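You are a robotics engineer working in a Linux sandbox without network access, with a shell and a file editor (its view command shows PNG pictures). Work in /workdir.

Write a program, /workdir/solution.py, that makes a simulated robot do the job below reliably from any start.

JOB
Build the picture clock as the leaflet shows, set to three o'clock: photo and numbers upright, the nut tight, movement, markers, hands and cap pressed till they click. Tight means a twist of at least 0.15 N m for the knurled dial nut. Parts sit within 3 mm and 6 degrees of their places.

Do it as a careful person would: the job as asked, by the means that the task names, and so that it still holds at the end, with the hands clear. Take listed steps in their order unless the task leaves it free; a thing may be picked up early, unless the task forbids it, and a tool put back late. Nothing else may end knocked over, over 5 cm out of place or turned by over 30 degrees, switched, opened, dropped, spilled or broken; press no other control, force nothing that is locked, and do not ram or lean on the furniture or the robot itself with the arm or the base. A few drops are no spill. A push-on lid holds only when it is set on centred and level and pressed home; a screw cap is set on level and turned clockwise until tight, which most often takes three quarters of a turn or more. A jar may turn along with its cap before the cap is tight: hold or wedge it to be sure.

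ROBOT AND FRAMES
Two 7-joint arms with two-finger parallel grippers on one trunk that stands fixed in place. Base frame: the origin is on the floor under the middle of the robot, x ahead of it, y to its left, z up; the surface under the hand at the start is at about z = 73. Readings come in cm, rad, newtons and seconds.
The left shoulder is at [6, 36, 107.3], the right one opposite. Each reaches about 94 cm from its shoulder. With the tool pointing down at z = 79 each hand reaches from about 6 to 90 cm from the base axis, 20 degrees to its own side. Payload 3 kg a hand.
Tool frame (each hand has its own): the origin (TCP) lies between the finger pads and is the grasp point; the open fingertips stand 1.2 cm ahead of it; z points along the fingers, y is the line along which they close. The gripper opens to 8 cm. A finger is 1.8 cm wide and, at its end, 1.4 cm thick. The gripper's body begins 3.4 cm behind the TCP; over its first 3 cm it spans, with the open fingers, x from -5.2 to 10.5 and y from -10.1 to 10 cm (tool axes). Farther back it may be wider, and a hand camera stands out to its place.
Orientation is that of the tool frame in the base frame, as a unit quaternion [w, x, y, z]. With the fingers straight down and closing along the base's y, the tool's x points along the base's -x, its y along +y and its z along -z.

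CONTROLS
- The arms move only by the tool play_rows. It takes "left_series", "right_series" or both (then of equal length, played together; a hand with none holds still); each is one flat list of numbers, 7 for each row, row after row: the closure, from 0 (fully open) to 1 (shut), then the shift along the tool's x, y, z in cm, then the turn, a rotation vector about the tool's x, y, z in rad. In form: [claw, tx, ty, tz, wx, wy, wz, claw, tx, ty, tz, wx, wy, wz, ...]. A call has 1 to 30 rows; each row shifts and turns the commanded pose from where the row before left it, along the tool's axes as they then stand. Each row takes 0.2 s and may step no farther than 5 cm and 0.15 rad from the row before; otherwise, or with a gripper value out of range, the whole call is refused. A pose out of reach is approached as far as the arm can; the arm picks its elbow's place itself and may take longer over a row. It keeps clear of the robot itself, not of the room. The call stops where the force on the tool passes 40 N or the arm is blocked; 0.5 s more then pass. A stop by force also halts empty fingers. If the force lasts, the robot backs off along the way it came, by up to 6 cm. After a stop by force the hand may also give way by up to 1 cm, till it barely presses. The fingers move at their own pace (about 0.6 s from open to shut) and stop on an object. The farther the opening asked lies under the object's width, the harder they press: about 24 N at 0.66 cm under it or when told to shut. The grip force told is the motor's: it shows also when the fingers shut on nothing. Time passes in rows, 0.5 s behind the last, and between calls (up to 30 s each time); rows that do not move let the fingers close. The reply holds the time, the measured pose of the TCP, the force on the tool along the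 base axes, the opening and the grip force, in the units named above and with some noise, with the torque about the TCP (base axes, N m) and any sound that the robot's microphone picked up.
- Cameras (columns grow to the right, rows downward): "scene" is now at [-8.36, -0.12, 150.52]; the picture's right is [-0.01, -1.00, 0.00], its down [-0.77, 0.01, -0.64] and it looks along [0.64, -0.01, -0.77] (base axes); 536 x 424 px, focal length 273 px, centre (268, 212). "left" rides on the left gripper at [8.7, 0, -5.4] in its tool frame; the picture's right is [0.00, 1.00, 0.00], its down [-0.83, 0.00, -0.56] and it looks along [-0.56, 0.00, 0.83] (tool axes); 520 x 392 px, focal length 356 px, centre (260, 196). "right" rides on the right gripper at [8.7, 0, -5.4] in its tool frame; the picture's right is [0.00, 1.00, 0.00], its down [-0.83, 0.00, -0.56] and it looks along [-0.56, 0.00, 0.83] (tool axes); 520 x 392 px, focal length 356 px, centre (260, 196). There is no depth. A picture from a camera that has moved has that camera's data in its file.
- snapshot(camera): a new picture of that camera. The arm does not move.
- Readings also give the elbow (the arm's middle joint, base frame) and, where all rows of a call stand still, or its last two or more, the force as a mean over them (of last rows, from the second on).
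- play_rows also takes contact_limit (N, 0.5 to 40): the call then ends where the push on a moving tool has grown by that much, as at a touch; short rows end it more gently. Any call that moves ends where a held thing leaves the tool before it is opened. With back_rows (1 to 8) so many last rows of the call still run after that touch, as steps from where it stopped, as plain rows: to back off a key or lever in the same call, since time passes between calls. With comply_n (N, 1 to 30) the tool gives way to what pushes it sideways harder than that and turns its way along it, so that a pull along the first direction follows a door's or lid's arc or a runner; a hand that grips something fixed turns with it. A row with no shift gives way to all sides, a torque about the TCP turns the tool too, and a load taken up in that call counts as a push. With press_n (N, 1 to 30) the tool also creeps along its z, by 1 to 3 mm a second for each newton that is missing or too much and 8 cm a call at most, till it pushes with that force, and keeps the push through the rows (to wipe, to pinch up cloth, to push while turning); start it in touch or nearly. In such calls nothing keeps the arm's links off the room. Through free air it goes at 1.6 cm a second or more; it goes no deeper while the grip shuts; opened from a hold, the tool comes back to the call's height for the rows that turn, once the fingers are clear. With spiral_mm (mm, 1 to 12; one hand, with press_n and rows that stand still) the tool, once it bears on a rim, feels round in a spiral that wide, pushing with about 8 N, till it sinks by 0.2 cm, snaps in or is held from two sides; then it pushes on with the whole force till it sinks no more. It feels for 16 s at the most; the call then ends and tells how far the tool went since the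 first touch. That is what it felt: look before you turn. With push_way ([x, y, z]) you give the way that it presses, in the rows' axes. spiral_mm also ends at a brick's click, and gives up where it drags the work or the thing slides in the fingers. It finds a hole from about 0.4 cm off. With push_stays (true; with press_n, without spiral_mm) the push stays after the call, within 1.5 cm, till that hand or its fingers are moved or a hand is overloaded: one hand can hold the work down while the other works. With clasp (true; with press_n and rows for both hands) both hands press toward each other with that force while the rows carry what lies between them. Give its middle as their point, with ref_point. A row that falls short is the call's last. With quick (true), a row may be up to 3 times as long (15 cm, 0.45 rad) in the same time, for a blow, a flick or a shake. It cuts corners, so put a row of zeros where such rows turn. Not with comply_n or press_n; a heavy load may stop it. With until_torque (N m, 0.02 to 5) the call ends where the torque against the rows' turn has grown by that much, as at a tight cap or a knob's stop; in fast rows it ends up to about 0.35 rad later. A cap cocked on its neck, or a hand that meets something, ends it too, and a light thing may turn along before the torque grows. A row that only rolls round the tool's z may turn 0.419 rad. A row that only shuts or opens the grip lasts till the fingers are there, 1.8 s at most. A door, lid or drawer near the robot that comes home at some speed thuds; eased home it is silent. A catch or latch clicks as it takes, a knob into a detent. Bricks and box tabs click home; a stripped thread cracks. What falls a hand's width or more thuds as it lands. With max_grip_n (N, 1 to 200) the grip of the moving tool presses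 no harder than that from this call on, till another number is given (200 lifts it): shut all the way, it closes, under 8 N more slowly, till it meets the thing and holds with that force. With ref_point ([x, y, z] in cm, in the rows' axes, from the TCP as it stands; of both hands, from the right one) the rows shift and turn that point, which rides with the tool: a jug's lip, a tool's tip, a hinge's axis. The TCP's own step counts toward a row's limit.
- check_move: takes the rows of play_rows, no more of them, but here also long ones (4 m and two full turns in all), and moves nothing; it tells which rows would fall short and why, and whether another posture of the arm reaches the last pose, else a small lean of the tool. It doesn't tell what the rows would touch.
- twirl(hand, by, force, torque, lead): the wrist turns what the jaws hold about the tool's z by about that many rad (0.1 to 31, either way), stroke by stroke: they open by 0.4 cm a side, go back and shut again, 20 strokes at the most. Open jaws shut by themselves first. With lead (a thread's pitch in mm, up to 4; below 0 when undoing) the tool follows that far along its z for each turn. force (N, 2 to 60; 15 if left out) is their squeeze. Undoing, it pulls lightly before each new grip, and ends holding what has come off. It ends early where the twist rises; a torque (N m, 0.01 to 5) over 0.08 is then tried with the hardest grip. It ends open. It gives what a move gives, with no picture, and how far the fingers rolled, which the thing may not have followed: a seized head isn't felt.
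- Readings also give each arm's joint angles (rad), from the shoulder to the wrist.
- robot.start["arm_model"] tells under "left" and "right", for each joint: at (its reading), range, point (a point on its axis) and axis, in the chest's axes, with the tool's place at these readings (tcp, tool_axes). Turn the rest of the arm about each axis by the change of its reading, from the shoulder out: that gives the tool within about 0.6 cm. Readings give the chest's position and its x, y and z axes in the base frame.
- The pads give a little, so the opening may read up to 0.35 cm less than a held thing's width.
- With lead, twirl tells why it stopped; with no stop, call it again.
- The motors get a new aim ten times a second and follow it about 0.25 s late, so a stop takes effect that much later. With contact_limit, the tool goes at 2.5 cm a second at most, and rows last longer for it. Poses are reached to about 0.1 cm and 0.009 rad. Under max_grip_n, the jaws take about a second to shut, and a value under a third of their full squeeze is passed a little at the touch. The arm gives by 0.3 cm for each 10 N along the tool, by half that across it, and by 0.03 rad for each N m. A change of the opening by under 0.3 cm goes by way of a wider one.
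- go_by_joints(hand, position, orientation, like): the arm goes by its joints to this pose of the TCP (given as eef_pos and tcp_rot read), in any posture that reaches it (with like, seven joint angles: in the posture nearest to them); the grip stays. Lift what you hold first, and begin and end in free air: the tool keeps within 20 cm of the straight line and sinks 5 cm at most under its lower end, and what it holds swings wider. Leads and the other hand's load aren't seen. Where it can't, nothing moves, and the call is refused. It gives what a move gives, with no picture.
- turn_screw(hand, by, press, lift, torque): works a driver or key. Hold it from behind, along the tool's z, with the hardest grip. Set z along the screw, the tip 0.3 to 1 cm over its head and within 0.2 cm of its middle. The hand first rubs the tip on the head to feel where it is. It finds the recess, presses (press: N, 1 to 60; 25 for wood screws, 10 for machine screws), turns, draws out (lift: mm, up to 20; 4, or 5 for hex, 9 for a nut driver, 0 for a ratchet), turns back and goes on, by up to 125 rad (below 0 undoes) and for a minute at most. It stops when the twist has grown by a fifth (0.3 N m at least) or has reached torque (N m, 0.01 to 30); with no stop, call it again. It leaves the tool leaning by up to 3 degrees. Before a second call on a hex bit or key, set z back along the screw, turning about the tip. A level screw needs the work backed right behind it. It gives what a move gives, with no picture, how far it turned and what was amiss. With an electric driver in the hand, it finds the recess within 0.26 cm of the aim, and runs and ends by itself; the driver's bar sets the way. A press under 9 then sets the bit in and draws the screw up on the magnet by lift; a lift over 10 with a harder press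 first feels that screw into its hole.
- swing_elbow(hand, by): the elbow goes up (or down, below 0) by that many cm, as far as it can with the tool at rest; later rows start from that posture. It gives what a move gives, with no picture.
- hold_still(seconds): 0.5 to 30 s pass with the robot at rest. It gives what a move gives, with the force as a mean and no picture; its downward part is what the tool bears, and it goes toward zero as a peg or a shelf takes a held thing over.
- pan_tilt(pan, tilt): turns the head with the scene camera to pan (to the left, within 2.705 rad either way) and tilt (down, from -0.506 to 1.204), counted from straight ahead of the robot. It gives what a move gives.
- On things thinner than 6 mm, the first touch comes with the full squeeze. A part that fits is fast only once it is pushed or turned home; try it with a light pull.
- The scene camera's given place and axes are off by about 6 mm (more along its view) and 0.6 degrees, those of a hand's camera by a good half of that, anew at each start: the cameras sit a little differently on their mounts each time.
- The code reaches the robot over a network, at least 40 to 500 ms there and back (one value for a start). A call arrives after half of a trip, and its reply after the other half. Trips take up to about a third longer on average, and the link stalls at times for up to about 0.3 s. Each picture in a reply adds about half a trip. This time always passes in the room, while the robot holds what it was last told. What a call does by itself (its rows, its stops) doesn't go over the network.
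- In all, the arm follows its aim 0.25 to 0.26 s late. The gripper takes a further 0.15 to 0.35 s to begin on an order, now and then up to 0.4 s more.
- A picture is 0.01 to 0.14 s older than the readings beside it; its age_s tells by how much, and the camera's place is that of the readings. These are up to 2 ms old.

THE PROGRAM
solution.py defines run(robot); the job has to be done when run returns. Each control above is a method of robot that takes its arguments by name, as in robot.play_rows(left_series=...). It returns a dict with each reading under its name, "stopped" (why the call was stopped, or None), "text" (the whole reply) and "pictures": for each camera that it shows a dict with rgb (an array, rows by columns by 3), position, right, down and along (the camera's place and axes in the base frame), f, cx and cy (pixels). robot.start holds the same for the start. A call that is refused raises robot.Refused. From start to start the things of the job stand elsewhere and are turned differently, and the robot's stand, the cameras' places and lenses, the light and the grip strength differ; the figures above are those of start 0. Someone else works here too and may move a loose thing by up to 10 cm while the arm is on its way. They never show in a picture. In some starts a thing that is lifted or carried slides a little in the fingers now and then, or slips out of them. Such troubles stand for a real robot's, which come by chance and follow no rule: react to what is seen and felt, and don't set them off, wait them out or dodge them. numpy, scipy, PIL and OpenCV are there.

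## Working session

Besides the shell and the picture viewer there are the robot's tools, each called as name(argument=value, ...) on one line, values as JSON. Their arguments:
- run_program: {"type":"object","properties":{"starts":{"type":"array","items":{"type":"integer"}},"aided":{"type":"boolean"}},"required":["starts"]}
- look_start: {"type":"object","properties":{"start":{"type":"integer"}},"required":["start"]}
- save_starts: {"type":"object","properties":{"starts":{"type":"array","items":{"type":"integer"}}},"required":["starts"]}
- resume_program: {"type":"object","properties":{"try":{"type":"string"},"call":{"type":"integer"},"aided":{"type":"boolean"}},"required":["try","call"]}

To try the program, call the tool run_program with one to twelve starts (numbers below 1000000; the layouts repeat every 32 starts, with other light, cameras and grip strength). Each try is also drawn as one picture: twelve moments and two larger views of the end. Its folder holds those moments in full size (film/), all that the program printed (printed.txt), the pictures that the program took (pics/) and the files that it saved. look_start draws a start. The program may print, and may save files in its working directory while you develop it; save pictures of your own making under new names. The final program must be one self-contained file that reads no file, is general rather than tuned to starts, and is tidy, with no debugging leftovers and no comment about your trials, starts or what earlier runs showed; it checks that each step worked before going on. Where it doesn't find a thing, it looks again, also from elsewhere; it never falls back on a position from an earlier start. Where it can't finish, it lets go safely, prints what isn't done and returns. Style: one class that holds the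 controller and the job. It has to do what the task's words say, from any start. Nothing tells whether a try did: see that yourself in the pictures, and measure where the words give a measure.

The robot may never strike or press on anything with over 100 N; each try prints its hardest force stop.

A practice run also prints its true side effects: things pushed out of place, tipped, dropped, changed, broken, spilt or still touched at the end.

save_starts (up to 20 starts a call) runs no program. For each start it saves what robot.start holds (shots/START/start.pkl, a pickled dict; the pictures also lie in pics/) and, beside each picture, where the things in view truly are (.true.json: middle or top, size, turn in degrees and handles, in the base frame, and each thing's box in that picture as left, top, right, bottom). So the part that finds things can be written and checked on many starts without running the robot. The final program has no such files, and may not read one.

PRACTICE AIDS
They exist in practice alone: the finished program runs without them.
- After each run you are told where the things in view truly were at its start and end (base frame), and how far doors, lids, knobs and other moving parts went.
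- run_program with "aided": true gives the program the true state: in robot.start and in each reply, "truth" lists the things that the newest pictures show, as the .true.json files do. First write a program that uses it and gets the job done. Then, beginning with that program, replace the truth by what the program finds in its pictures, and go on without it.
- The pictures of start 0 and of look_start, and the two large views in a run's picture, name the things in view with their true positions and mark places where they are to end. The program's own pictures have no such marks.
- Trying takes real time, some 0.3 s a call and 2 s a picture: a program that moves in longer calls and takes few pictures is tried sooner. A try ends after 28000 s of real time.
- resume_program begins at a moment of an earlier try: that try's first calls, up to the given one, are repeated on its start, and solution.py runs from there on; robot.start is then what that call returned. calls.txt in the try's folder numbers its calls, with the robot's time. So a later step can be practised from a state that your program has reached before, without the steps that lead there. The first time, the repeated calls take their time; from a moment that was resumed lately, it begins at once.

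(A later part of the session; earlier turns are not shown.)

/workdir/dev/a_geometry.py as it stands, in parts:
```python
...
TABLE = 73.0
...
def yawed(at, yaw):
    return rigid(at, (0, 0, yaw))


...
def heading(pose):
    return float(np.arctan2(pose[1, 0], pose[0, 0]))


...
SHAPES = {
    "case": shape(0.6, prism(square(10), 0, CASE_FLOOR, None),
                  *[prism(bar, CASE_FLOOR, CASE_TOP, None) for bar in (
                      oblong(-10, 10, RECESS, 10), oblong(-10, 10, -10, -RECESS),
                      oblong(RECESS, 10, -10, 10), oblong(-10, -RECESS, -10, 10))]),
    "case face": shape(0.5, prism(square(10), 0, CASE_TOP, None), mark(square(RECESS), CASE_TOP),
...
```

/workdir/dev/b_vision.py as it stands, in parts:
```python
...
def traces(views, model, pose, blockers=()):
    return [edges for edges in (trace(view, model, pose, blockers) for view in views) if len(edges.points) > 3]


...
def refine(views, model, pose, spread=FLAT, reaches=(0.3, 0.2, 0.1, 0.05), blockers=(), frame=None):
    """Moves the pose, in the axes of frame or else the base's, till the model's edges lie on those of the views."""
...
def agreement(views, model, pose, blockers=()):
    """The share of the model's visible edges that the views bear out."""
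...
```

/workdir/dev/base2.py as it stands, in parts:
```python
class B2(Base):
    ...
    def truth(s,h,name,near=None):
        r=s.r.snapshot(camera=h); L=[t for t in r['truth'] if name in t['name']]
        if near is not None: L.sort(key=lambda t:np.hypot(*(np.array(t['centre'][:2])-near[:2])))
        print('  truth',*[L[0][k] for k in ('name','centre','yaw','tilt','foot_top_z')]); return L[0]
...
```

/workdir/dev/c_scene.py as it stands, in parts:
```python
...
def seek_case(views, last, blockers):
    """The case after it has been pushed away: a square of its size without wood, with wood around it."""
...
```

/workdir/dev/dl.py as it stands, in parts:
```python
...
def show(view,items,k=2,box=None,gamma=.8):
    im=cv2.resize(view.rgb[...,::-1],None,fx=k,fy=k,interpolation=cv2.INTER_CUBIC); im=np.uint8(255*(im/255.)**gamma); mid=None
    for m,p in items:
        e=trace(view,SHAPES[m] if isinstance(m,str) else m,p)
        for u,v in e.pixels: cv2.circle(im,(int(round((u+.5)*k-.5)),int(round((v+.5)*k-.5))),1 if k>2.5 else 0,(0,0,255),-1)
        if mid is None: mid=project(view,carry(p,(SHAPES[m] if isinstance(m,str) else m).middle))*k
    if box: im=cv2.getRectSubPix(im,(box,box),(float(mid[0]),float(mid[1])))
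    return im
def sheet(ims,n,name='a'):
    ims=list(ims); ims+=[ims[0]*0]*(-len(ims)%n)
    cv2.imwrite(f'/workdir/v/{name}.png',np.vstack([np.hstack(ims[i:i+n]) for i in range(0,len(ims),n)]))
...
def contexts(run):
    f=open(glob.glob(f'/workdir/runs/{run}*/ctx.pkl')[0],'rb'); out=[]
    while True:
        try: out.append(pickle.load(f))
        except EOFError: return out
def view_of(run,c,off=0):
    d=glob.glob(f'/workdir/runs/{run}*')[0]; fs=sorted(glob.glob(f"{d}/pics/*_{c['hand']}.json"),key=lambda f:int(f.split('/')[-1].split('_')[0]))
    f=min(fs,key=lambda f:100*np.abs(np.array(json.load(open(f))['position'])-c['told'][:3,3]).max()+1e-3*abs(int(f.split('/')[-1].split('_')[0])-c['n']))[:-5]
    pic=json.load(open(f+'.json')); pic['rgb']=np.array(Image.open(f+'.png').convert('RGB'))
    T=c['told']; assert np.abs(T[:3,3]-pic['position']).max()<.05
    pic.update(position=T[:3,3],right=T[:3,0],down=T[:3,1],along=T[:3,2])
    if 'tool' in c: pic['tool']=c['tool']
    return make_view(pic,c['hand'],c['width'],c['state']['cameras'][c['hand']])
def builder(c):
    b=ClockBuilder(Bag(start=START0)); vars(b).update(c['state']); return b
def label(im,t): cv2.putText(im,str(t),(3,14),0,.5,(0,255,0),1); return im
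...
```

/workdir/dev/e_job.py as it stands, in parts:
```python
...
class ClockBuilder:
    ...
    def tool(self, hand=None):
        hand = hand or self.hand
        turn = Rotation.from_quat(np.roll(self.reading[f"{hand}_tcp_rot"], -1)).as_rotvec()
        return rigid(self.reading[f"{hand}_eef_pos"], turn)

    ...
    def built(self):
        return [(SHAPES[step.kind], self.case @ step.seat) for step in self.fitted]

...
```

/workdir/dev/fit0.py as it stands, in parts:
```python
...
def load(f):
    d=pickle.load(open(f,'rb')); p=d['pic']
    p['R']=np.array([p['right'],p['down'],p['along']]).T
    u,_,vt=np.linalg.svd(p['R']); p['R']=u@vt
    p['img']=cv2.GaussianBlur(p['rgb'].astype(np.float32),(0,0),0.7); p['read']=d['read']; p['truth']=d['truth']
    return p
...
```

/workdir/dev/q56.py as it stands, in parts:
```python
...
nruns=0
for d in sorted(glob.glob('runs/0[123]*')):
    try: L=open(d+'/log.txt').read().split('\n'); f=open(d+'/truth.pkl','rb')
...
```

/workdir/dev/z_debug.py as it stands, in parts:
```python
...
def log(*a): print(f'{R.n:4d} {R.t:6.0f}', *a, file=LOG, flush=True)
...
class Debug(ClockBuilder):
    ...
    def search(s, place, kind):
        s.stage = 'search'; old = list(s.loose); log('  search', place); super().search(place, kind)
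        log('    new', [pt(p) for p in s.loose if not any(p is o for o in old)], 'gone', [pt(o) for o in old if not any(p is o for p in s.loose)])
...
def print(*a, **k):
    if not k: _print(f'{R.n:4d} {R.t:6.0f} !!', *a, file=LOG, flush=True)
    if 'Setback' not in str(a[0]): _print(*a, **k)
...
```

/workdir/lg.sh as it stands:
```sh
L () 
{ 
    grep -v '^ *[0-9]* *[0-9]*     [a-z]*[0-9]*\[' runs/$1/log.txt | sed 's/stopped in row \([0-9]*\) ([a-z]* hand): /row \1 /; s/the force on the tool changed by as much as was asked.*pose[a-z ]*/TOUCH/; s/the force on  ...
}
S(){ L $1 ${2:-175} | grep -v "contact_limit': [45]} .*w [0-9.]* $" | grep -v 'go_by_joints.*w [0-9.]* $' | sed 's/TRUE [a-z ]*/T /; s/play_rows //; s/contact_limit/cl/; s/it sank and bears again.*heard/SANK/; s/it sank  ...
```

```bash
cd /workdir; . lg.sh; for r in runs/038*; do echo == $r; grep "INJECT\|Setback\|SURVEY\|END\|Gave\|ROOM\|unwind\|DRAG\|ROUGH" $r/log.txt | grep -v "slipped out" | cut -c1-120 | head -24; done
```

```text
== runs/038_start200
   0      0 SURVEY
  86    149   INJECT drop movement 13 22 [70.51 -8.01 85.62 y64 p-11]
 133    289   choose minute[73.02 2.63 76.00 h177.0 l90.0] m0.39 left ROOM  OFF ROUGH cost 16.8 open 8.0 [73.36 4.63 76.
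 147    310 !! Setback: the part is fast in the case
 166    342   INJECT drop photo 2 17 [69.59 -24.69 84.29 y69 p0]
 203    399 !! Setback: the hand can't reach the seat with the part as it is held
 961   1480 !! Gave up on photo: it failed too often. Not done: photo, nut, tile 9, stud 1, hour hand, minute hand, cap.
 963   1486 END 268 MB real 2082 cpu 282
== runs/038_start201
   0      0 SURVEY
  85    134   INJECT drop movement 12 21 [66.77 -18.49 85.98 y15 p0]
 101    169 !! Setback: the fingers did not get the part
 174    355 SURVEY
 252    489 !! Setback: the part is not where it was
 262    519 !! Setback: the part is not where it was
 289    598 !! Setback: the fingers did not get the part
 298    615 SURVEY
 440    905 !! Gave up on movement: its part is not to be found within reach. Not done: movement, photo, nut, tile 9, st
 448    923 END 275 MB real 1841 cpu 472
== runs/038_start202
   0      0 SURVEY
  88    152   INJECT drop movement 3 19 [51.31 -15.40 86.25 y79 p0]
 141    240   INJECT drop photo 12 22 [64.13 2.41 84.98 y82 p0]
 195    372   INJECT drop nut 0 18 [43.51 -17.50 78.85 y20 p0]
 362    818   INJECT drop tile 5 19 [69.94 32.61 81.80 y-53 p0]
 429    928 !! Setback: the part is not where it was
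 451    965   INJECT drop stud 0 15 [44.26 0.61 81.37 y-92 p-0]
 505   1071   INJECT drop hour 22 31 [63.89 3.88 84.37 y103 p1]
 557   1178   INJECT drop minute 5 29 [63.60 -17.83 79.54 y42 p0]
 640   1353 END 266 MB real 2054 cpu 348
== runs/038_start203
   0      0 SURVEY
 112    210   INJECT drop photo 18 31 [67.75 -32.28 100.67 y34 p11]
 135    263 !! Setback: the part is fast in the case
 208    432 SURVEY
 269    542 !! Setback: the part is fast in the case
 391    895   INJECT drop tile 12 31 [61.07 -21.30 83.73 y92 p-0]
 445    995   INJECT drop stud 3 14 [61.75 -38.20 81.87 y2 p-0]
 518   1126   INJECT drop hour 0 15 [48.10 -38.18 80.43 y-11 p0]
 571   1221   INJECT drop minute 0 19 [45.31 -23.09 80.45 y150 p0]
 659   1403 END 265 MB real 1969 cpu 304
== runs/038_start204
   0      0 SURVEY
  76    129 !! Setback: the part is not where it was
  98    166   INJECT drop movement 13 27 [67.51 -27.56 86.03 y64 p0]
 130    238   choose minute[72.85 -11.10 75.10 h176.9 l0.0] m0.38 right ROOM  OFF ROUGH cost 3.7 open 6.0 [74.68 -11.80 
 132    249 !! Setback: the part is not where it was
 154    291   INJECT drop photo 0 17 [57.26 -35.18 84.16 y67 p0]
 200    368   INJECT drop nut 8 14 [66.95 -15.69 85.28 y60 p0]
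 349    934 !! Setback: the nut would not tighten
 469   1442 !! Setback: the nut would not tighten
 594   1956 !! Setback: the nut would not tighten
 711   2460 !! Setback: the nut would not tighten
 836   2973 !! Setback: the nut would not tighten
 959   3482 !! Setback: the nut would not tighten
1082   3993 !! Setback: the nut would not tighten
1198   4497 !! Setback: the nut would not tighten
1320   5010 !! Setback: the nut would not tighten
1444   5524 !! Setback: the nut would not tighten
1568   6038 !! Setback: the nut would not tighten
1691   6551 !! Setback: the nut would not tighten
1691   6551 !! Gave up on nut: it failed too often. Not done: nut, tile 9, stud 1, hour hand, minute hand, cap.
1696   6562 END 268 MB real 6528 cpu 209
== runs/038_start205
   0      0 SURVEY
  87    172   INJECT drop movement 15 21 [68.26 -18.19 85.65 y-0 p0]
 179    438 SURVEY
 273    644   choose tile[69.42 -21.79 75.10 h-1.0 l0.0] m0.39 right ROOM   aside cost 4.0 open 3.8 [69.42 -21.79 77.38 
 282    691 !! Setback: the fingers did not get the part
 289    702 SURVEY
 443   1107 !! Gave up on movement: its part is not to be found within reach. Not done: movement, photo, nut, tile 9, st
 451   1131 END 272 MB real 2027 cpu 573
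== runs/038_start206
   0      0 SURVEY
 114    194   INJECT drop photo 13 32 [62.12 -29.89 84.98 y56 p0]
 123    204   choose tile[62.19 -13.86 75.10 h-0.7 l0.0] m0.42 right ROOM   aside cost 2.0 open 3.8 [62.19 -13.66 77.38 
 127    220 !! Setback: the part is not where it was
 135    228   choose minute[60.02 -4.29 75.10 h-87.1 l0.0] m0.40 right ROOM  OFF ROUGH cost 5.0 open 6.0 [59.93 -2.43 76
 137    252 !! Setback: the part is not where it was
 148    290   choose tile[67.39 -5.83 75.10 h0.1 l0.0] m0.38 left ROOM  OFF ROUGH cost 2.7 open 8.0 [69.87 -5.83 76.45 y
 150    294 !! Setback: the part is not where it was
 170    343 !! Setback: the fingers did not get the part
 187    373 !! Setback: the fingers did not get the part
 195    382   choose hour[64.24 -12.72 76.00 h-178.6 l90.0] m0.37 right ROOM  OFF ROUGH cost 15.8 open 6.0 [64.39 -10.76
 197    416 !! Setback: the part is not where it was
 208    453   choose minute[68.25 -4.94 75.10 h179.1 l0.0] m0.37 left ROOM  OFF ROUGH cost 8.2 open 8.0 [70.30 -4.63 76.
 210    458 !! Setback: the part is not where it was
 230    518 !! Setback: the fingers did not get the part
 247    548 !! Setback: the fingers did not get the part
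 258    575   choose tile[62.18 -13.83 75.10 h0.3 l0.0] m0.37 left ROOM   aside cost 2.4 open 3.8 [62.18 -13.63 77.38 y-
 260    579 !! Setback: the part is not where it was
 280    625 !! Setback: the fingers did not get the part
 296    655 !! Setback: the fingers did not get the part
 296    655 !! Gave up on photo: it failed too often. Not done: photo, nut, tile 9, stud 1, hour hand, minute hand, cap.
 301    666 END 265 MB real 1334 cpu 309
== runs/038_start207
   0      0 SURVEY
 116    208   INJECT drop photo 3 18 [67.09 -39.47 84.63 y45 p-0]
 165    305   INJECT drop nut 3 14 [72.35 -31.98 81.82 y32 p-0]
 321    697   INJECT drop hour 4 13 [64.11 -25.11 83.86 y77 p0]
 369    812   INJECT drop minute 14 24 [70.31 -26.99 89.31 y136 p-0]
 421    904   INJECT drop cap 3 18 [59.37 -41.82 79.67 y26 p0]
 434    928 !! Setback: the part is not where it was
 483   1022 END 265 MB real 1687 cpu 263
== runs/038_start209
   0      0 SURVEY
  86    146   INJECT drop movement 18 33 [54.59 -11.54 85.81 y132 p11]
  99    176 !! Setback: the part is not where it was
 121    228 !! Setback: the fingers did not get the part
 163    328 SURVEY
 294    603 SURVEY
 437    928 !! Gave up on movement: its part is not to be found within reach. Not done: movement, photo, nut, tile 9, st
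 444    965 END 275 MB real 1639 cpu 387
== runs/038_start210
   0      0 SURVEY
  88    152   INJECT drop movement 1 24 [56.61 -60.70 85.89 y96 p0]
 139    239   INJECT drop photo 5 20 [60.92 -37.01 84.74 y46 p-0]
 187    323   INJECT drop nut 0 18 [43.94 -45.13 78.76 y2 p0]
 259    570   unwind [0.784, 0.646, -0.543, 1.981, 0.532, 0.658, 2.009] -> [0.576, 0.585, -0.33, 2.004, 0.321, 0.599, 1.
 287    614   INJECT drop tile 10 23 [53.42 -11.32 82.31 y49 p0]
 337    700   INJECT drop stud 10 15 [60.54 -29.44 82.95 y-12 p0]
 388    798   INJECT drop hour 25 30 [64.39 -21.47 85.44 y137 p0]
 468   1011 SURVEY
 600   1294 SURVEY
 739   1592 !! Gave up on hour hand: its part is not to be found within reach. Not done: hour hand, minute hand, cap.
 747   1640 END 266 MB real 2381 cpu 546
```

```bash
cd /workdir; . lg.sh; S 038_start204 210 | grep -v "go_by_joints\|fits \|calib" | awk '$1>=170 && $1<=352' | head -90
```

```text
 176    326   picked w True 3.31 bend [0.34] [0.035, 0.483, -0.017, 2.321, 0.019, 0.339, -1.176]
 178    330   hold d[-0.32 -0.04  0.03] r[ 0.1  -0.16  0.04] agr 0.31->0.74 mid [ 67.7  -15.86  84.55] [67.71 -15.86 83.85 h-90.5 l0.3] T [67.4, -15.8, 84.6] y-90.0 t0
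 178    330   case [67.15 -15.70 h-90.3 l0.0] d[-0.04  0.01  0.  ] r agr 0.38
 182    334   hold d[-0.02 -0.01  0.02] r[-0.23  0.11 -0.04] agr 0.66->0.73 mid [ 67.15 -15.73  81.19] [67.14 -15.72 80.49 h-90.4 l0.7] T [66.8, -15.7, 81.2] y-90.0 t1
 182    334   case [67.15 -15.71 h-90.4 l0.0] d[ 0.   -0.01  0.  ] r agr 0.43
 184    339     {'cl': 3} pos [66.8, -15.66, 79.39] F [0.2, 0.9, 0.2] w 3.31 row 14 TOUCH
 185    343     {'spiral_mm': 2.5, 'press_n': 10} pos [66.96, -15.68, 77.11] F [-0.3, -0.9, 1.3] w 3.31 row 3 SANK
 185    343   home True [0.01 0.19 2.27 h-0.1 l0.3] seat [0.00 0.00 2.30 h0.0 l0.0]
 188    347   case [67.07 -15.72 h-90.3 l0.0] d[-0.08 -0.    0.  ] r agr 0.80
 188    347   verify photo d[-0.03  0.04  0.04] r[0.   0.14 0.02] 0.82 T [67.0, -15.7, 76.0] y-90.0 t0
 188    347 STEP nut real 755 cpu 138
 189    347   choose nut[75.11 -30.34 h-2.6 l0.0] m0.66 right    final cost 0.1 open 3.8 [75.11 -30.34 74.40 y57 p-0] -> [67.07 -15.72 78.10 y60 p-0]
 193    356   inspect True nut[75.17 -30.36 h-2.6 l0.0] m0.78 d[ 0.06 -0.03  0.  ] r[0. 0. 0.] T [75.1, -30.4, 73.4] y-69.0 t0
 199    365   picked w True 2.49 bend [0.72] [0.063, 0.874, 0.021, 1.559, -0.03, 0.716, -0.901]
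 200    368   INJECT drop nut 8 14 [66.95 -15.69 85.28 y60 p0]
 201    370 !! Setback: the part slipped out of the fingers
 201    370 FREE
 202    371 STEP nut real 782 cpu 141
 202    371   search [ 66.96 -15.69  85.28]
 208    377     new ['nut[66.50 -12.35 75.70 h-1.7 l0.0] m0.43'] gone []
 209    377   choose nut[66.50 -12.35 75.70 h-1.7 l0.0] m0.43 right    final cost 0.6 open 3.8 [66.51 -12.15 77.10 y88 p-0] -> [67.27 -15.72 78.10 y-0 p-0]
 213    398   inspect True nut[66.47 -12.35 75.70 h-1.7 l0.0] m0.67 d[-0.03  0.    0.  ] r[0. 0. 0.] T [66.4, -12.4, 76.2] y87.0 t180
 220    410     {'cl': 2.5} pos [66.57, -12.08, 78.06] F [-0.1, 0.0, -0.4] w 2.5 
 221    412   picked w True 2.5 bend [0.65] [0.243, 0.684, 0.14, 1.808, -0.14, 0.654, -1.08]
 223    416   hold d[ 0.    0.01 -0.11] r[ 0.05 -1.69 -0.31] agr 0.29->0.72 mid [ 67.07 -15.72  84.38] [67.08 -15.72 83.98 h-90.1 l1.6] T [67.0, -15.7, 84.4] y-2.0 t179
 223    416   case [67.10 -15.70 h-90.3 l0.0] d[0.02 0.01 0.  ] r[0. agr 0.64
 226    419   hold d[ 0.05  0.   -0.02] r[ 0.   -0.01 -0.05] agr 0.58->0.62 mid [ 67.05 -15.73  80.94] [67.05 -15.73 80.54 h-90.4 l0.1] T [67.0, -15.7, 80.9] y-2.0 t178
 226    419   case [67.09 -15.70 h-90.3 l0.0] d[-0.01 -0.    0.  ] r agr 0.78
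 230    427     {'cl': 3} pos [67.32, -15.75, 78.02] F [0.4, 0.2, -1.6] w 2.5 row 17 TOUCH
 230    427   home True [0.03 -0.01 3.71 h-0.0 l0.1] seat [0.00 0.00 3.70 h0.0 l0.0]
 233    430   case [67.11 -15.71 h-90.4 l0.0] d[ 0.02 -0.01  0.  ] r agr 0.80
 242    508     twirl {'by': 20, 'force': 25, 'torque': 0.25, 'lead': 0.2} pos [67.03, -15.74, 78.22] F [-0.3, -0.3, 0.1] w 3.88 
 242    508       [0.674, 0.761, -0.37, 1.808, 0.424, 0.656, 1.984] ['fingers rolled: 18.675']
 245    510   case [67.08 -15.73 h-90.4 l0.0] d[-0.03 -0.02  0.  ] r agr 0.81
 253    528     {'until_torque': 0.2} pos [67.09, -15.78, 78.21] F [0.0, 0.1, -0.1] w 2.47 
 256    531   case [67.10 -15.75 h-90.3 l0.0] d[ 0.02 -0.02  0.  ] r agr 0.70
 265    608     twirl {'by': 20, 'force': 25, 'torque': 0.25, 'lead': 0.2} pos [67.01, -15.83, 78.15] F [0.2, 0.3, 0.2] w 3.86 
 265    608       [0.67, 0.759, -0.367, 1.815, 0.431, 0.644, 1.977] ['fingers rolled: 18.675']
 268    610   case [67.03 -15.74 h-90.4 l0.0] d[-0.06  0.01  0.  ] r agr 0.87
 278    630     {'until_torque': 0.2} pos [67.04, -15.77, 78.17] F [-0.6, 0.3, 0.7] w 2.45 
 281    633   case [67.05 -15.72 h-90.3 l0.0] d[0.02 0.02 0.  ] r[0. agr 0.71
 288    709     twirl {'by': 20, 'force': 25, 'torque': 0.25, 'lead': 0.2} pos [67.01, -15.74, 78.15] F [0.2, -0.5, -0.2] w 3.9 
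 288    709       [0.67, 0.761, -0.367, 1.81, 0.433, 0.651, 1.974] ['fingers rolled: 18.675']
 291    711   case [67.03 -15.78 h-90.4 l0.0] d[-0.03 -0.07  0.  ] r agr 0.85
 301    731     {'until_torque': 0.2} pos [67.0, -15.85, 78.14] F [-0.6, 0.2, 1.4] w 2.49 
 304    734   case [67.04 -15.79 h-90.3 l0.0] d[ 0.01 -0.01  0.  ] r agr 0.69
 310    808     twirl {'by': 20, 'force': 25, 'torque': 0.25, 'lead': 0.2} pos [66.93, -15.83, 78.21] F [0.7, -0.4, -0.1] w 3.85 
 310    808       [0.668, 0.761, -0.368, 1.803, 0.428, 0.672, 1.988] ['fingers rolled: 18.675']
 313    810   case [66.99 -15.82 h-90.4 l0.0] d[-0.05 -0.02  0.  ] r agr 0.87
 323    830     {'until_torque': 0.2} pos [66.98, -15.83, 78.23] F [0.2, 0.5, -0.6] w 2.45 
 326    833   case [67.02 -15.84 h-90.3 l0.0] d[ 0.03 -0.02  0.  ] r agr 0.76
 335    910     twirl {'by': 20, 'force': 25, 'torque': 0.25, 'lead': 0.2} pos [66.92, -15.97, 78.1] F [0.5, 1.2, 0.0] w 3.86 
 335    910       [0.679, 0.759, -0.375, 1.819, 0.433, 0.642, 1.983] ['fingers rolled: 18.675']
 338    912   case [67.01 -15.85 h-90.5 l0.0] d[-0.02 -0.01  0.  ] r agr 0.81
 348    932     {'until_torque': 0.2} pos [67.02, -15.93, 78.13] F [-0.6, -0.2, -0.1] w 2.49 
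 349    934 !! Setback: the nut would not tighten
 349    934 FREE
 350    936 STEP nut real 1333 cpu 159
```

View /workdir/runs/038_start204/film.png

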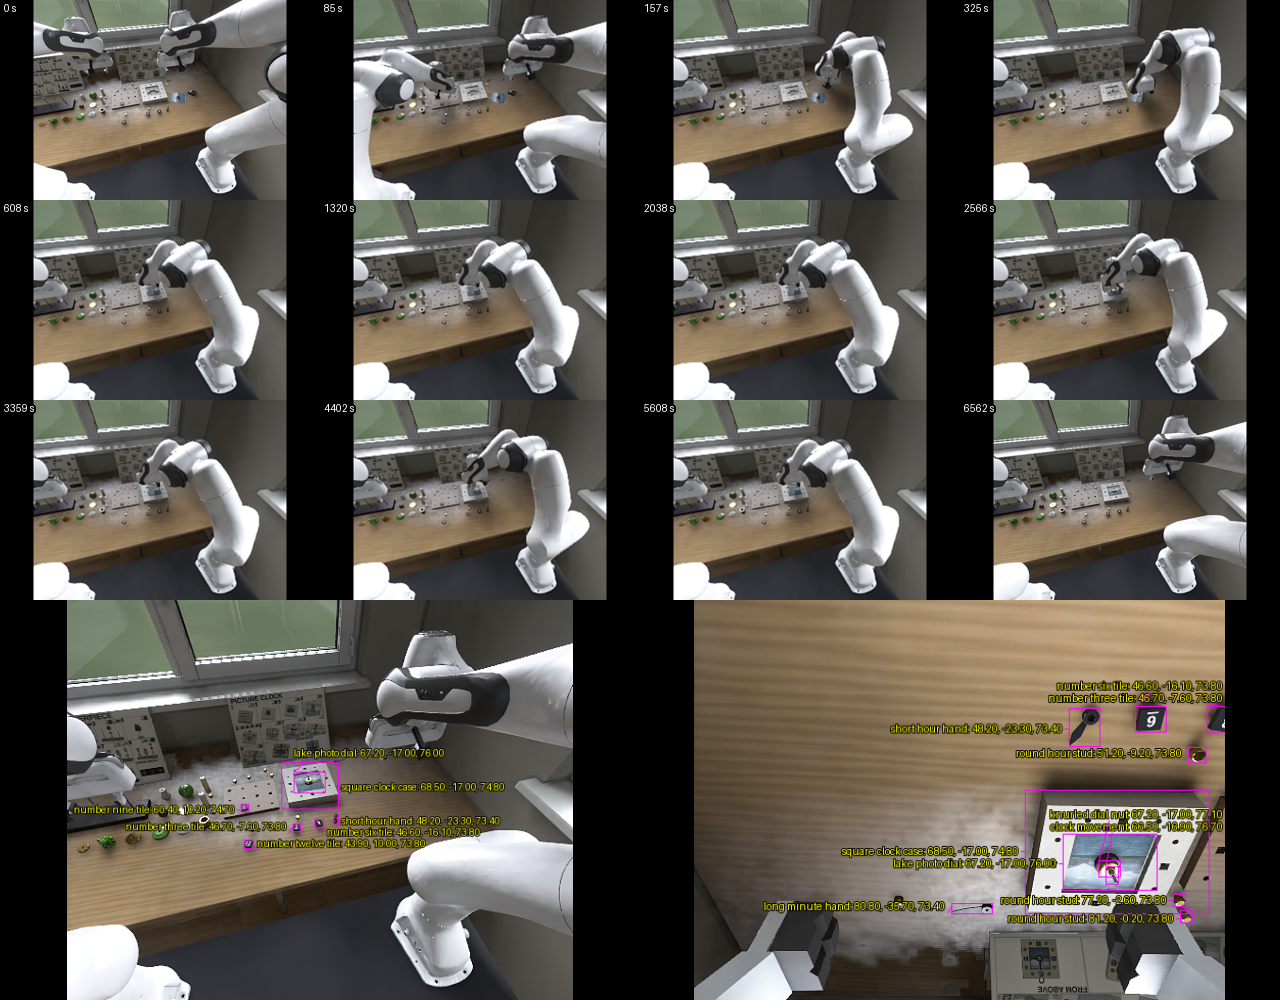

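```bash
cd /workdir; sed -i "s/runs\/0\[123\]\*/runs\/0[123][0-7]*/" dev/q56.py; python - <<'E'
import re
s=open('/workdir/dev/q56.py').read()
s=s.replace("sorted(glob.glob('runs/0[123][0-7]*'))","[d for d in sorted(glob.glob('runs/0*')) if not d.startswith('runs/038')]")
open('/workdir/dev/q56.py','w').write(s)
E
timeout 200 python dev/q56.py | cut -c1-150; python - <<'E'
import pickle,glob
for s,name in ((201,'movement'),(205,'movement'),(209,'movement'),(200,'movement'),(204,'movement'),(202,'movement'),(210,'movement'),(200,'photo'),(206,'photo'),(203,'photo'),(202,'photo'),(210,'hour hand')):
    f=open(f'/workdir/runs/038_start{s}/truth.pkl','rb'); last=None; out=[]
    L=[int(l.split()[0]) for l in open(f'/workdir/runs/038_start{s}/log.txt') if 'INJECT drop '+name.split()[0] in l][0]
    while True:
        try: n,ts=pickle.load(f)
        except EOFError: break
        for t in ts:
            if name in t['name'] and n>L+1:
                k=(t['centre'],t.get('yaw'),t.get('tilt'))
                if k!=last: out.append((n,*k))
                last=k
    print(s,name,out[:3])
E
```

```text
024_start83 477 1 stud [80.81 30.78] -> ([74.9, 22.5, 73.7], 62) stop 70.2, 15.6, 80.62
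027_start71 256 1 tile [77.9  23.69] -> ([67.7, 10.0, 75.4], 180) stop 51.64, 5.56, 81.46
027_start71 449 1 tile [50.1  13.98] -> ([56.0, 7.2, 73.8], 0) stop 64.06, -2.15, 82.82
029_start141 532 9 stud [78.17  9.24] -> ([78.3, 9.3, 73.8], 0) stop 78.24, 9.29, 75.38
032_start146 88 1 movement [ 56.64 -60.9 ] -> ([55.2, -60.9, 76.1], 0) stop 57.67, -55.4, 85.94
036_start146 403 1 tile [76.25 16.6 ] -> ([43.8, -2.4, 73.8], 0) stop 42.81, -2.66, 79.7
036_start153 138 1 nut [ 59.32 -40.45] -> ([61.2, -34.8, 73.4], 0) stop 65.45, -25.44, 82.17
036_start155 211 1 tile [72.91 16.8 ] -> None stop 70.55, 13.59, 81.77
036_start155 472 1 stud [44.76  8.02] -> ([45.4, 6.8, 73.8], 90) stop 44.59, 7.86, 80.48
036_start169 137 9 nut [ 74.39 -42.81] -> ([74.5, -43.0, 73.4], 0) stop 74.53, -42.85, 74.44
037_start163 652 1 hour [ 66.91 -45.93] -> ([68.8, -44.8, 73.4], 0) stop 67.87, -32.5, 80.86
037_start163 672 1 hour [ 67.08 -44.51] -> ([68.7, -41.8, 73.7], 90) stop 68.14, -28.42, 81.83
037_start164 113 1 photo [ 46.66 -23.55] -> ([46.2, -23.2, 73.7], 0) stop 50.52, -18.78, 84.37
037_start164 401 1 stud [74.9  13.44] -> ([70.4, 12.7, 73.8], 180) stop 66.17, 3.92, 84.49
037_start164 470 1 stud [34.48 27.39] -> ([36.8, 24.7, 73.7], 62) stop 44.83, 14.44, 80.39
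037_start166 139 7 nut [ 81.28 -27.39] -> ([81.4, -27.4, 73.4], 0) stop 81.23, -27.42, 74.41
70
201 movement [(87, [67.0, -35.0, 74.6], 106.0, 117), (100, [67.1, -35.1, 74.6], 106.0, 117)]
205 movement [(89, [67.9, -20.2, 78.3], -91.0, 0)]
209 movement [(88, [40.8, -14.5, 74.7], -100.0, 122)]
200 movement [(88, [72.0, -11.9, 79.8], -109.0, 0), (113, [72.0, -11.8, 79.8], -109.0, 1), (114, [72.0, -11.8, 80.8], -108.0, 1)]
204 movement [(100, [67.1, -29.2, 76.1], -160.0, 0), (118, [67.2, -29.2, 78.6], -160.0, 0), (119, [66.2, -15.9, 83.9], -90.0, 0)]
202 movement [(90, [49.0, -19.0, 76.1], -37.0, 0), (111, [49.1, -19.0, 76.2], -37.0, 0), (112, [49.0, -18.9, 78.7], -37.0, 0)]
210 movement [(90, [57.1, -61.2, 76.1], 36.0, 0), (111, [57.0, -61.2, 76.1], 36.0, 0), (112, [57.0, -61.1, 78.6], 36.0, 0)]
200 photo [(168, [69.9, -27.5, 73.7], -29.0, 0), (188, [70.1, -27.7, 76.0], -29.0, 0), (189, [67.7, -2.9, 84.7], -90.0, 0)]
206 photo [(116, [62.0, -30.0, 74.3], 175.0, 6), (169, [62.1, -30.0, 74.3], 175.0, 6), (186, [62.1, -30.1, 74.3], 175.0, 6)]
203 photo [(114, [65.8, -36.8, 77.6], -168.0, 6), (129, [65.7, -36.7, 77.6], -168.0, 6), (132, [65.8, -36.8, 77.6], -168.0, 6)]
202 photo [(143, [64.9, -1.0, 77.3], -131.0, 0), (161, [64.8, -1.1, 77.3], -131.0, 0), (162, [64.8, -1.1, 78.3], -131.0, 0)]
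210 hour hand [(390, [65.0, -23.0, 78.0], -70.0, 19)]
```

```bash
cd /workdir; . lg.sh; S 038_start200 230 | grep -v "go_by_joints\|fits \|calib" | awk '$1>=186 && $1<=262' | head -44; echo; S 038_start203 230 | grep -v "go_by_joints\|fits \|calib" | awk '$1>=112 && $1<=285' | grep -v "  search\|new \[\]" | head -50
```

```text
 188    377   picked w True 3.27 bend [0.6] [0.059, 0.745, 0.075, 1.799, -0.093, 0.6, -1.134]
 190    381   hold d[-0.1   0.02 -0.03] r[-0.42 -0.09 -0.25] agr 0.34->0.69 mid [67.94 -2.85 84.75] [67.94 -2.84 84.05 h-89.6 l0.7] T [67.7, -2.9, 84.7] y-90.0 t0
 190    381   case [67.61 -3.07 h-89.8 l0.0] d[-0.35 -0.12  0.  ] r agr 0.23
 194    385   hold d[ 0.18  0.05 -0.01] r[0.18 0.04 0.08] agr 0.52->0.65 mid [67.42 -3.09 81.2 ] [67.42 -3.10 80.50 h-90.1 l0.7] T [67.4, -3.2, 81.2] y-90.0 t1
 196    388   case [78.50 -9.20 h-89.7 l0.0] d[10.89 -6.13  0.  ] r agr 0.17
 201    396   hold d[ 0.01  0.   -0.01] r[ 0.06  0.17 -0.04] agr 0.71->0.76 mid [78.51 -9.12 81.23] [78.51 -9.12 80.53 h-89.5 l0.1] T [78.5, -9.2, 81.2] y-89.0 t0
 203    399   case [89.83 -15.05 h-89.6 l0.0] d[11.34 -5.85  0.  ] r agr 0.16
 203    399 !! Setback: the hand can't reach the seat with the part as it is held
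 203    399 FREE
 204    401   lay [45.20 -3.20 h-89.5 l0.0]
 206    406   hold d[-0.02 -0.02  0.03] r[ 0.19 -0.07 -0.01] agr 0.63->0.71 mid [45.33 -3.37 76.33] [45.33 -3.37 75.63 h-89.4 l0.1] T [45.3, -3.4, 76.3] y-89.0 t0
 210    412     {'cl': 2} pos [45.31, -3.2, 74.8] F [-0.6, -0.2, 0.2] w 3.27 row 9 TOUCH
 213    416 STEP photo real 879 cpu 178
 217    426   choose photo0[45.15 -3.14 h-89.4 l0.0] m0.73 left    aside cost 12.2 open 4.6 [45.15 -3.14 74.77 y-74 p-0] -> [45.20 -3.20 74.77 y-74 p-0]
 221    433   inspect True photo0[45.17 -3.24 h-89.3 l0.0] m0.54 d[ 0.02 -0.1   0.  ] r[0.   0.   0.12] T [45.1, -3.2, 73.7] y-89.0 t0
 230    445   picked w True 3.24 bend [0.42] [0.592, 0.564, 0.173, 2.168, -0.229, 0.424, -0.353]
 230    445   lay [45.20 -3.20 h-89.4 l0.0]
 232    447   hold d[-0.    0.02  0.03] r[0.08 0.18 0.1 ] agr 0.71->0.82 mid [45.22 -3.29 76.28] [45.22 -3.29 75.58 h-89.4 l0.2] T [45.2, -3.3, 76.3] y-89.0 t0
 236    454     {'cl': 2} pos [45.26, -3.1, 74.81] F [0.6, -1.0, 0.1] w 3.24 row 7 TOUCH
 239    458 STEP photo real 924 cpu 181
 240    458   choose photo0[45.28 -3.06 h-89.4 l0.0] m0.54 left    aside cost 14.2 open 4.6 [45.28 -3.06 74.77 y-74 p-0] -> [45.20 -3.20 74.77 y-74 p-0]
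 244    464   inspect True photo0[45.29 -3.02 h-89.3 l0.0] m0.59 d[0.01 0.04 0.  ] r[0.   0.   0.11] T [45.2, -3.0, 73.7] y-89.0 t0
 252    475   picked w True 3.24 bend [0.42] [0.585, 0.56, 0.18, 2.175, -0.236, 0.429, -0.342]
 252    475   lay [45.20 -3.20 h-89.4 l0.0]
 254    477   hold d[0.01 0.04 0.04] r[0.02 0.25 0.19] agr 0.49->0.81 mid [45.23 -3.15 76.02] [45.23 -3.15 75.32 h-89.5 l0.0] T [45.2, -3.1, 76.1] y-90.0 t0
 258    484     {'cl': 2} pos [45.23, -3.16, 74.84] F [0.1, -0.3, 0.2] w 3.24 row 11 TOUCH
 261    488 STEP photo real 964 cpu 184
 262    488   choose photo0[45.27 -3.12 h-89.6 l0.0] m0.59 left    aside cost 16.2 open 4.6 [45.27 -3.12 74.77 y-75 p-0] -> [45.20 -3.20 74.77 y-75 p-0]

 112    210     {} pos [67.75, -32.28, 100.67] F [0.2, -0.1, -0.1] w 4.78  heard: thud
 112    210   INJECT drop photo 18 31 [67.75 -32.28 100.67 y34 p11]
 113    212 !! Setback: the part slipped out of the fingers
 113    212 FREE
 114    213 STEP photo real 506 cpu 74
 120    220     new ['photo0[65.71 -36.73 76.85 h-168.1 l5.0] m0.39'] gone ['minute[81.57 -35.98 73.90 h90.3 l90.0] m0.39']
 121    220   choose photo0[65.71 -36.73 76.85 h-168.1 l5.0] m0.39 right    final cost 0.4 open 4.6 [65.73 -36.89 78.62 y102 p-5] -> [68.80 -30.00 77.07 y90 p-0]
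 125    247   inspect True photo0[65.74 -36.74 76.85 h-168.1 l5.0] m0.61 d[ 0.03 -0.01  0.  ] r[-0.   -0.   -0.02] T [65.8, -36.8, 77.6] y-168.0 t6
 134    262     {'cl': 2.5} pos [65.66, -37.0, 78.78] F [0.3, 0.2, -0.6] w 3.3 row 7 TOUCH
 135    263   picked w False 4.21 bend [0.55] [-0.356, 0.639, 0.323, 2.002, -0.216, 0.562, -1.679]
 135    263 !! Setback: the part is fast in the case
 135    263 FREE
 136    265 STEP photo real 595 cpu 95
 208    432 SURVEY
 252    484   case [68.80 -29.93 h179.9 l0.0] rack [65.93 2.52 73.00 h-90.0 l0.0] cpu 51
 255    519   choose photo0[65.64 -36.93 76.60 h-169.0 l0.0] m0.45 right    final cost 0.4 open 4.6 [65.64 -36.93 78.37 y26 p-0] -> [68.80 -29.93 77.07 y15 p-0]
 259    526   inspect True photo0[65.65 -36.94 76.60 h-169.2 l0.0] m0.55 d[ 0.01 -0.01  0.  ] r[ 0.    0.   -0.18] T [65.7, -36.9, 77.3] y-169.0 t0
 268    541     {'cl': 2.5} pos [65.64, -36.87, 78.97] F [0.5, -0.8, -0.6] w 3.28 row 9 TOUCH
 269    542   picked w False 4.17 bend [0.52] [0.059, 0.597, -0.07, 2.025, 0.08, 0.522, -0.52]
 269    542 !! Setback: the part is fast in the case
 269    542 FREE
 270    544 STEP photo real 959 cpu 181
 276    552     new ['photo0[65.66 -36.84 76.60 h-169.8 l0.0] m0.50'] gone []
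 277    552   choose photo0[65.66 -36.84 76.60 h-169.8 l0.0] m0.50 right    final cost 0.4 open 4.6 [65.66 -36.84 78.37 y-5 p-0] -> [68.80 -29.93 77.07 y-15 p-0]
 281    581   inspect True photo0[65.66 -36.87 76.60 h-169.7 l0.0] m0.53 d[ 0.   -0.02  0.  ] r[0.   0.   0.11] T [65.7, -36.8, 77.3] y-170.0 t0
```

```bash
cd /workdir; cat > dev/q63.py <<'E'
exec(open('/workdir/dev/dl.py').read())
np.set_printoptions(legacy='1.25',precision=2)
run='038_start200'; C=[c for c in contexts(run) if 189<=c['n']<=204]; ims=[]
true=yawed((67.3,-2.66,TABLE),np.radians(-96))
for c in C:
    b=builder(c); v=view_of(run,c); held=[(SHAPES['photo'],v.tool@b.held.pose)]
    face=SHAPES['case face']; t=refine([v],face,true,(.3,.3,0,0,0,.03),(.5,.3,.2,.1,.05),held+b.built())
    s=seek_case([v],b.case,held)
    print(c['n'],v.tool[:3,3],'true',t[:2,3],round(np.degrees(heading(t)),1),round(agreement([v],face,t,held+b.built()),2),'believed',b.case[:2,3],round(agreement([v],face,b.case,held+b.built()),2),'seek',None if s is None else (s[:2,3],round(agreement([v],face,s,held),2),sum(e.length.sum() for e in traces([v],face,s,held))))
    ims.append(label(show(v,[('case face',b.case if s is None else s)],1),c['n']))
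sheet(ims,3)
E
timeout 200 python dev/q63.py
```

```text
190 [67.82 -2.9  85.8 ] true [67.38 -2.57] -95.8 0.88 believed [67.96 -2.95] 0.09 seek (array([67.38, -2.57]), 0.88, 619.9674010452081)
194 [67.49 -3.13 82.24] true [67.4  -2.62] -95.7 0.85 believed [67.61 -3.07] 0.12 seek (array([72.57, -0.98]), 0.48, 1040.4201879197433)
196 [67.59 -3.27 95.2 ] true [67.39 -2.59] -95.9 0.87 believed [67.61 -3.07] 0.12 seek (array([78.5, -9.2]), 0.74, 282.97890373811)
201 [78.59 -9.17 82.26] true [67.24 -2.57] -95.8 0.93 believed [78.5 -9.2] 0.13 seek (array([85.3, -6.9]), 0.7, 580.3832268623667)
203 [78.5  -9.24 95.11] true [67.4 -2.6] -95.7 0.78 believed [78.5 -9.2] 0.1 seek (array([ 89.83, -15.05]), 0.9, 220.77029495400387)
```

View /workdir/v/a.png

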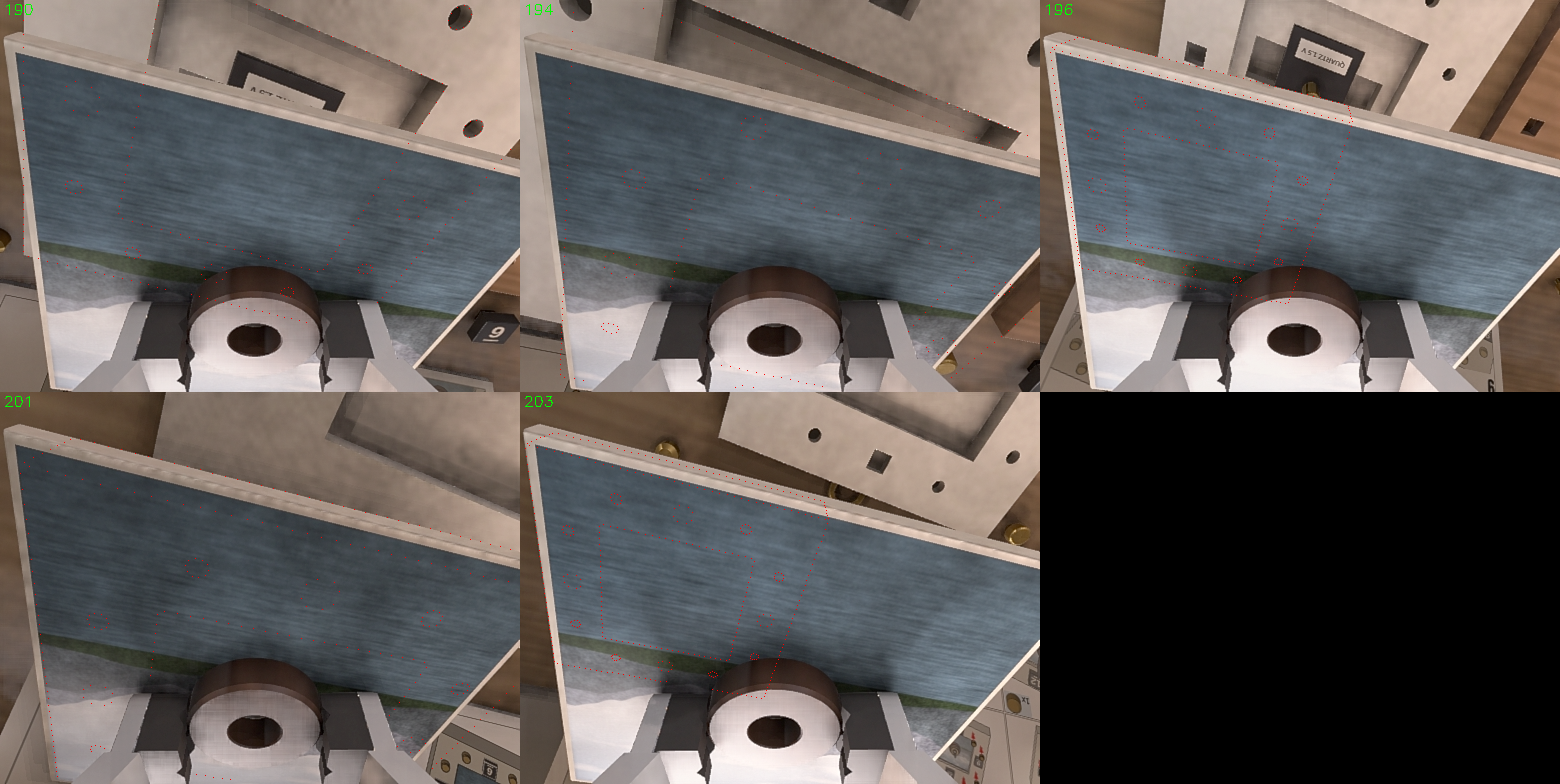

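```bash
cd /workdir; python - <<'E'
import glob,re
for f in sorted(glob.glob('runs/0[23]*/log.txt')):
    for l in open(f):
        m=re.search(r'  case \[.*\] d\[ *(\S+) +(\S+)',l)
        if m and abs(float(m[1]))+abs(float(m[2]))>1.5: print(f[5:-8],l.strip()[:110])
E
cat > dev/q64.py <<'E'
exec(open('/workdir/dev/dl.py').read())
np.set_printoptions(legacy='1.25',precision=2)
face=SHAPES['case face']; R={}
for run in sys.argv[1:]:
  for c in [c for c in contexts(run) if c['stage'] in('insert','verify')]:
    b=builder(c); k=(b.held.part.kind if b.held else 'none')
    if k in('stud','none') and c['n']%4: continue
    v=view_of(run,c); bl=b.built()+([(SHAPES[k],v.tool@b.held.pose)] if b.held else [])
    t=refine([v],face,b.case,(.25,.25,0,0,0,.025),(.37,.25,.2,.1,.05),bl); a=agreement([v],face,t,bl); L=sum(e.length.sum() for e in traces([v],face,t,bl))
    R.setdefault(k,[]).append((a*(L+20)/(L+200),a,L))
for k,v in R.items():
    v=np.array(sorted(v)); print(k,len(v),v[:3].round(2).tolist(),np.median(v,0))
E
timeout 280 python dev/q64.py 037_start162 037_start164 037_start167 037_start168 037_start171 037_start176 037_start178 037_start193 036_start148 036_start149 036_start151 036_start153
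```

```text
036_start144 180    337   case [58.45 -21.32 73.00 h-91.1 l0.0] d[-0.34  2.03  0.  ] r agr 0.81
036_start144 203    435   case [56.68 -16.54 73.00 h-92.4 l0.0] d[-1.63  4.9   0.  ] r agr 0.60
036_start146 263    735   case [65.05 -18.36 73.00 h-91.2 l0.0] d[1.06 2.15 0.  ] r[ 0 agr 0.66
038_start200 196    388   case [78.50 -9.20 73.00 h-89.7 l0.0] d[10.89 -6.13  0.  ] r agr 0.17
038_start200 203    399   case [89.83 -15.05 73.00 h-89.6 l0.0] d[11.34 -5.85  0.  ] r agr 0.16
movement 24 [[0.69, 0.77, 1558.61], [0.69, 0.78, 1396.61], [0.69, 0.75, 1896.62]] [   0.81    0.89 1863.8 ]
photo 24 [[0.64, 0.75, 1056.19], [0.64, 0.78, 799.47], [0.67, 0.78, 1078.34]] [  0.76   0.89 987.73]
none 77 [[0.54, 0.63, 976.55], [0.58, 0.69, 908.18], [0.63, 0.67, 2511.49]] [   0.8     0.88 1753.4 ]
nut 24 [[0.69, 0.75, 2024.51], [0.7, 0.76, 2097.51], [0.73, 0.79, 2151.1]] [   0.81    0.88 2012.73]
tile 96 [[0.54, 0.6, 1742.0], [0.55, 0.62, 1318.57], [0.55, 0.59, 2546.82]] [   0.76    0.87 1321.96]
stud 43 [[0.59, 0.71, 850.55], [0.62, 0.7, 1334.99], [0.66, 0.78, 939.37]] [   0.79    0.9  1133.99]
hour 24 [[0.63, 0.7, 1550.63], [0.64, 0.72, 1420.65], [0.66, 0.73, 1559.7]] [   0.77    0.88 1377.25]
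minute 24 [[0.68, 0.78, 1164.25], [0.69, 0.77, 1445.24], [0.71, 0.82, 1210.31]] [   0.79    0.9  1259.03]
cap 24 [[0.49, 0.56, 1235.3], [0.66, 0.76, 1188.22], [0.67, 0.74, 1605.8]] [   0.76    0.86 1390.56]
```

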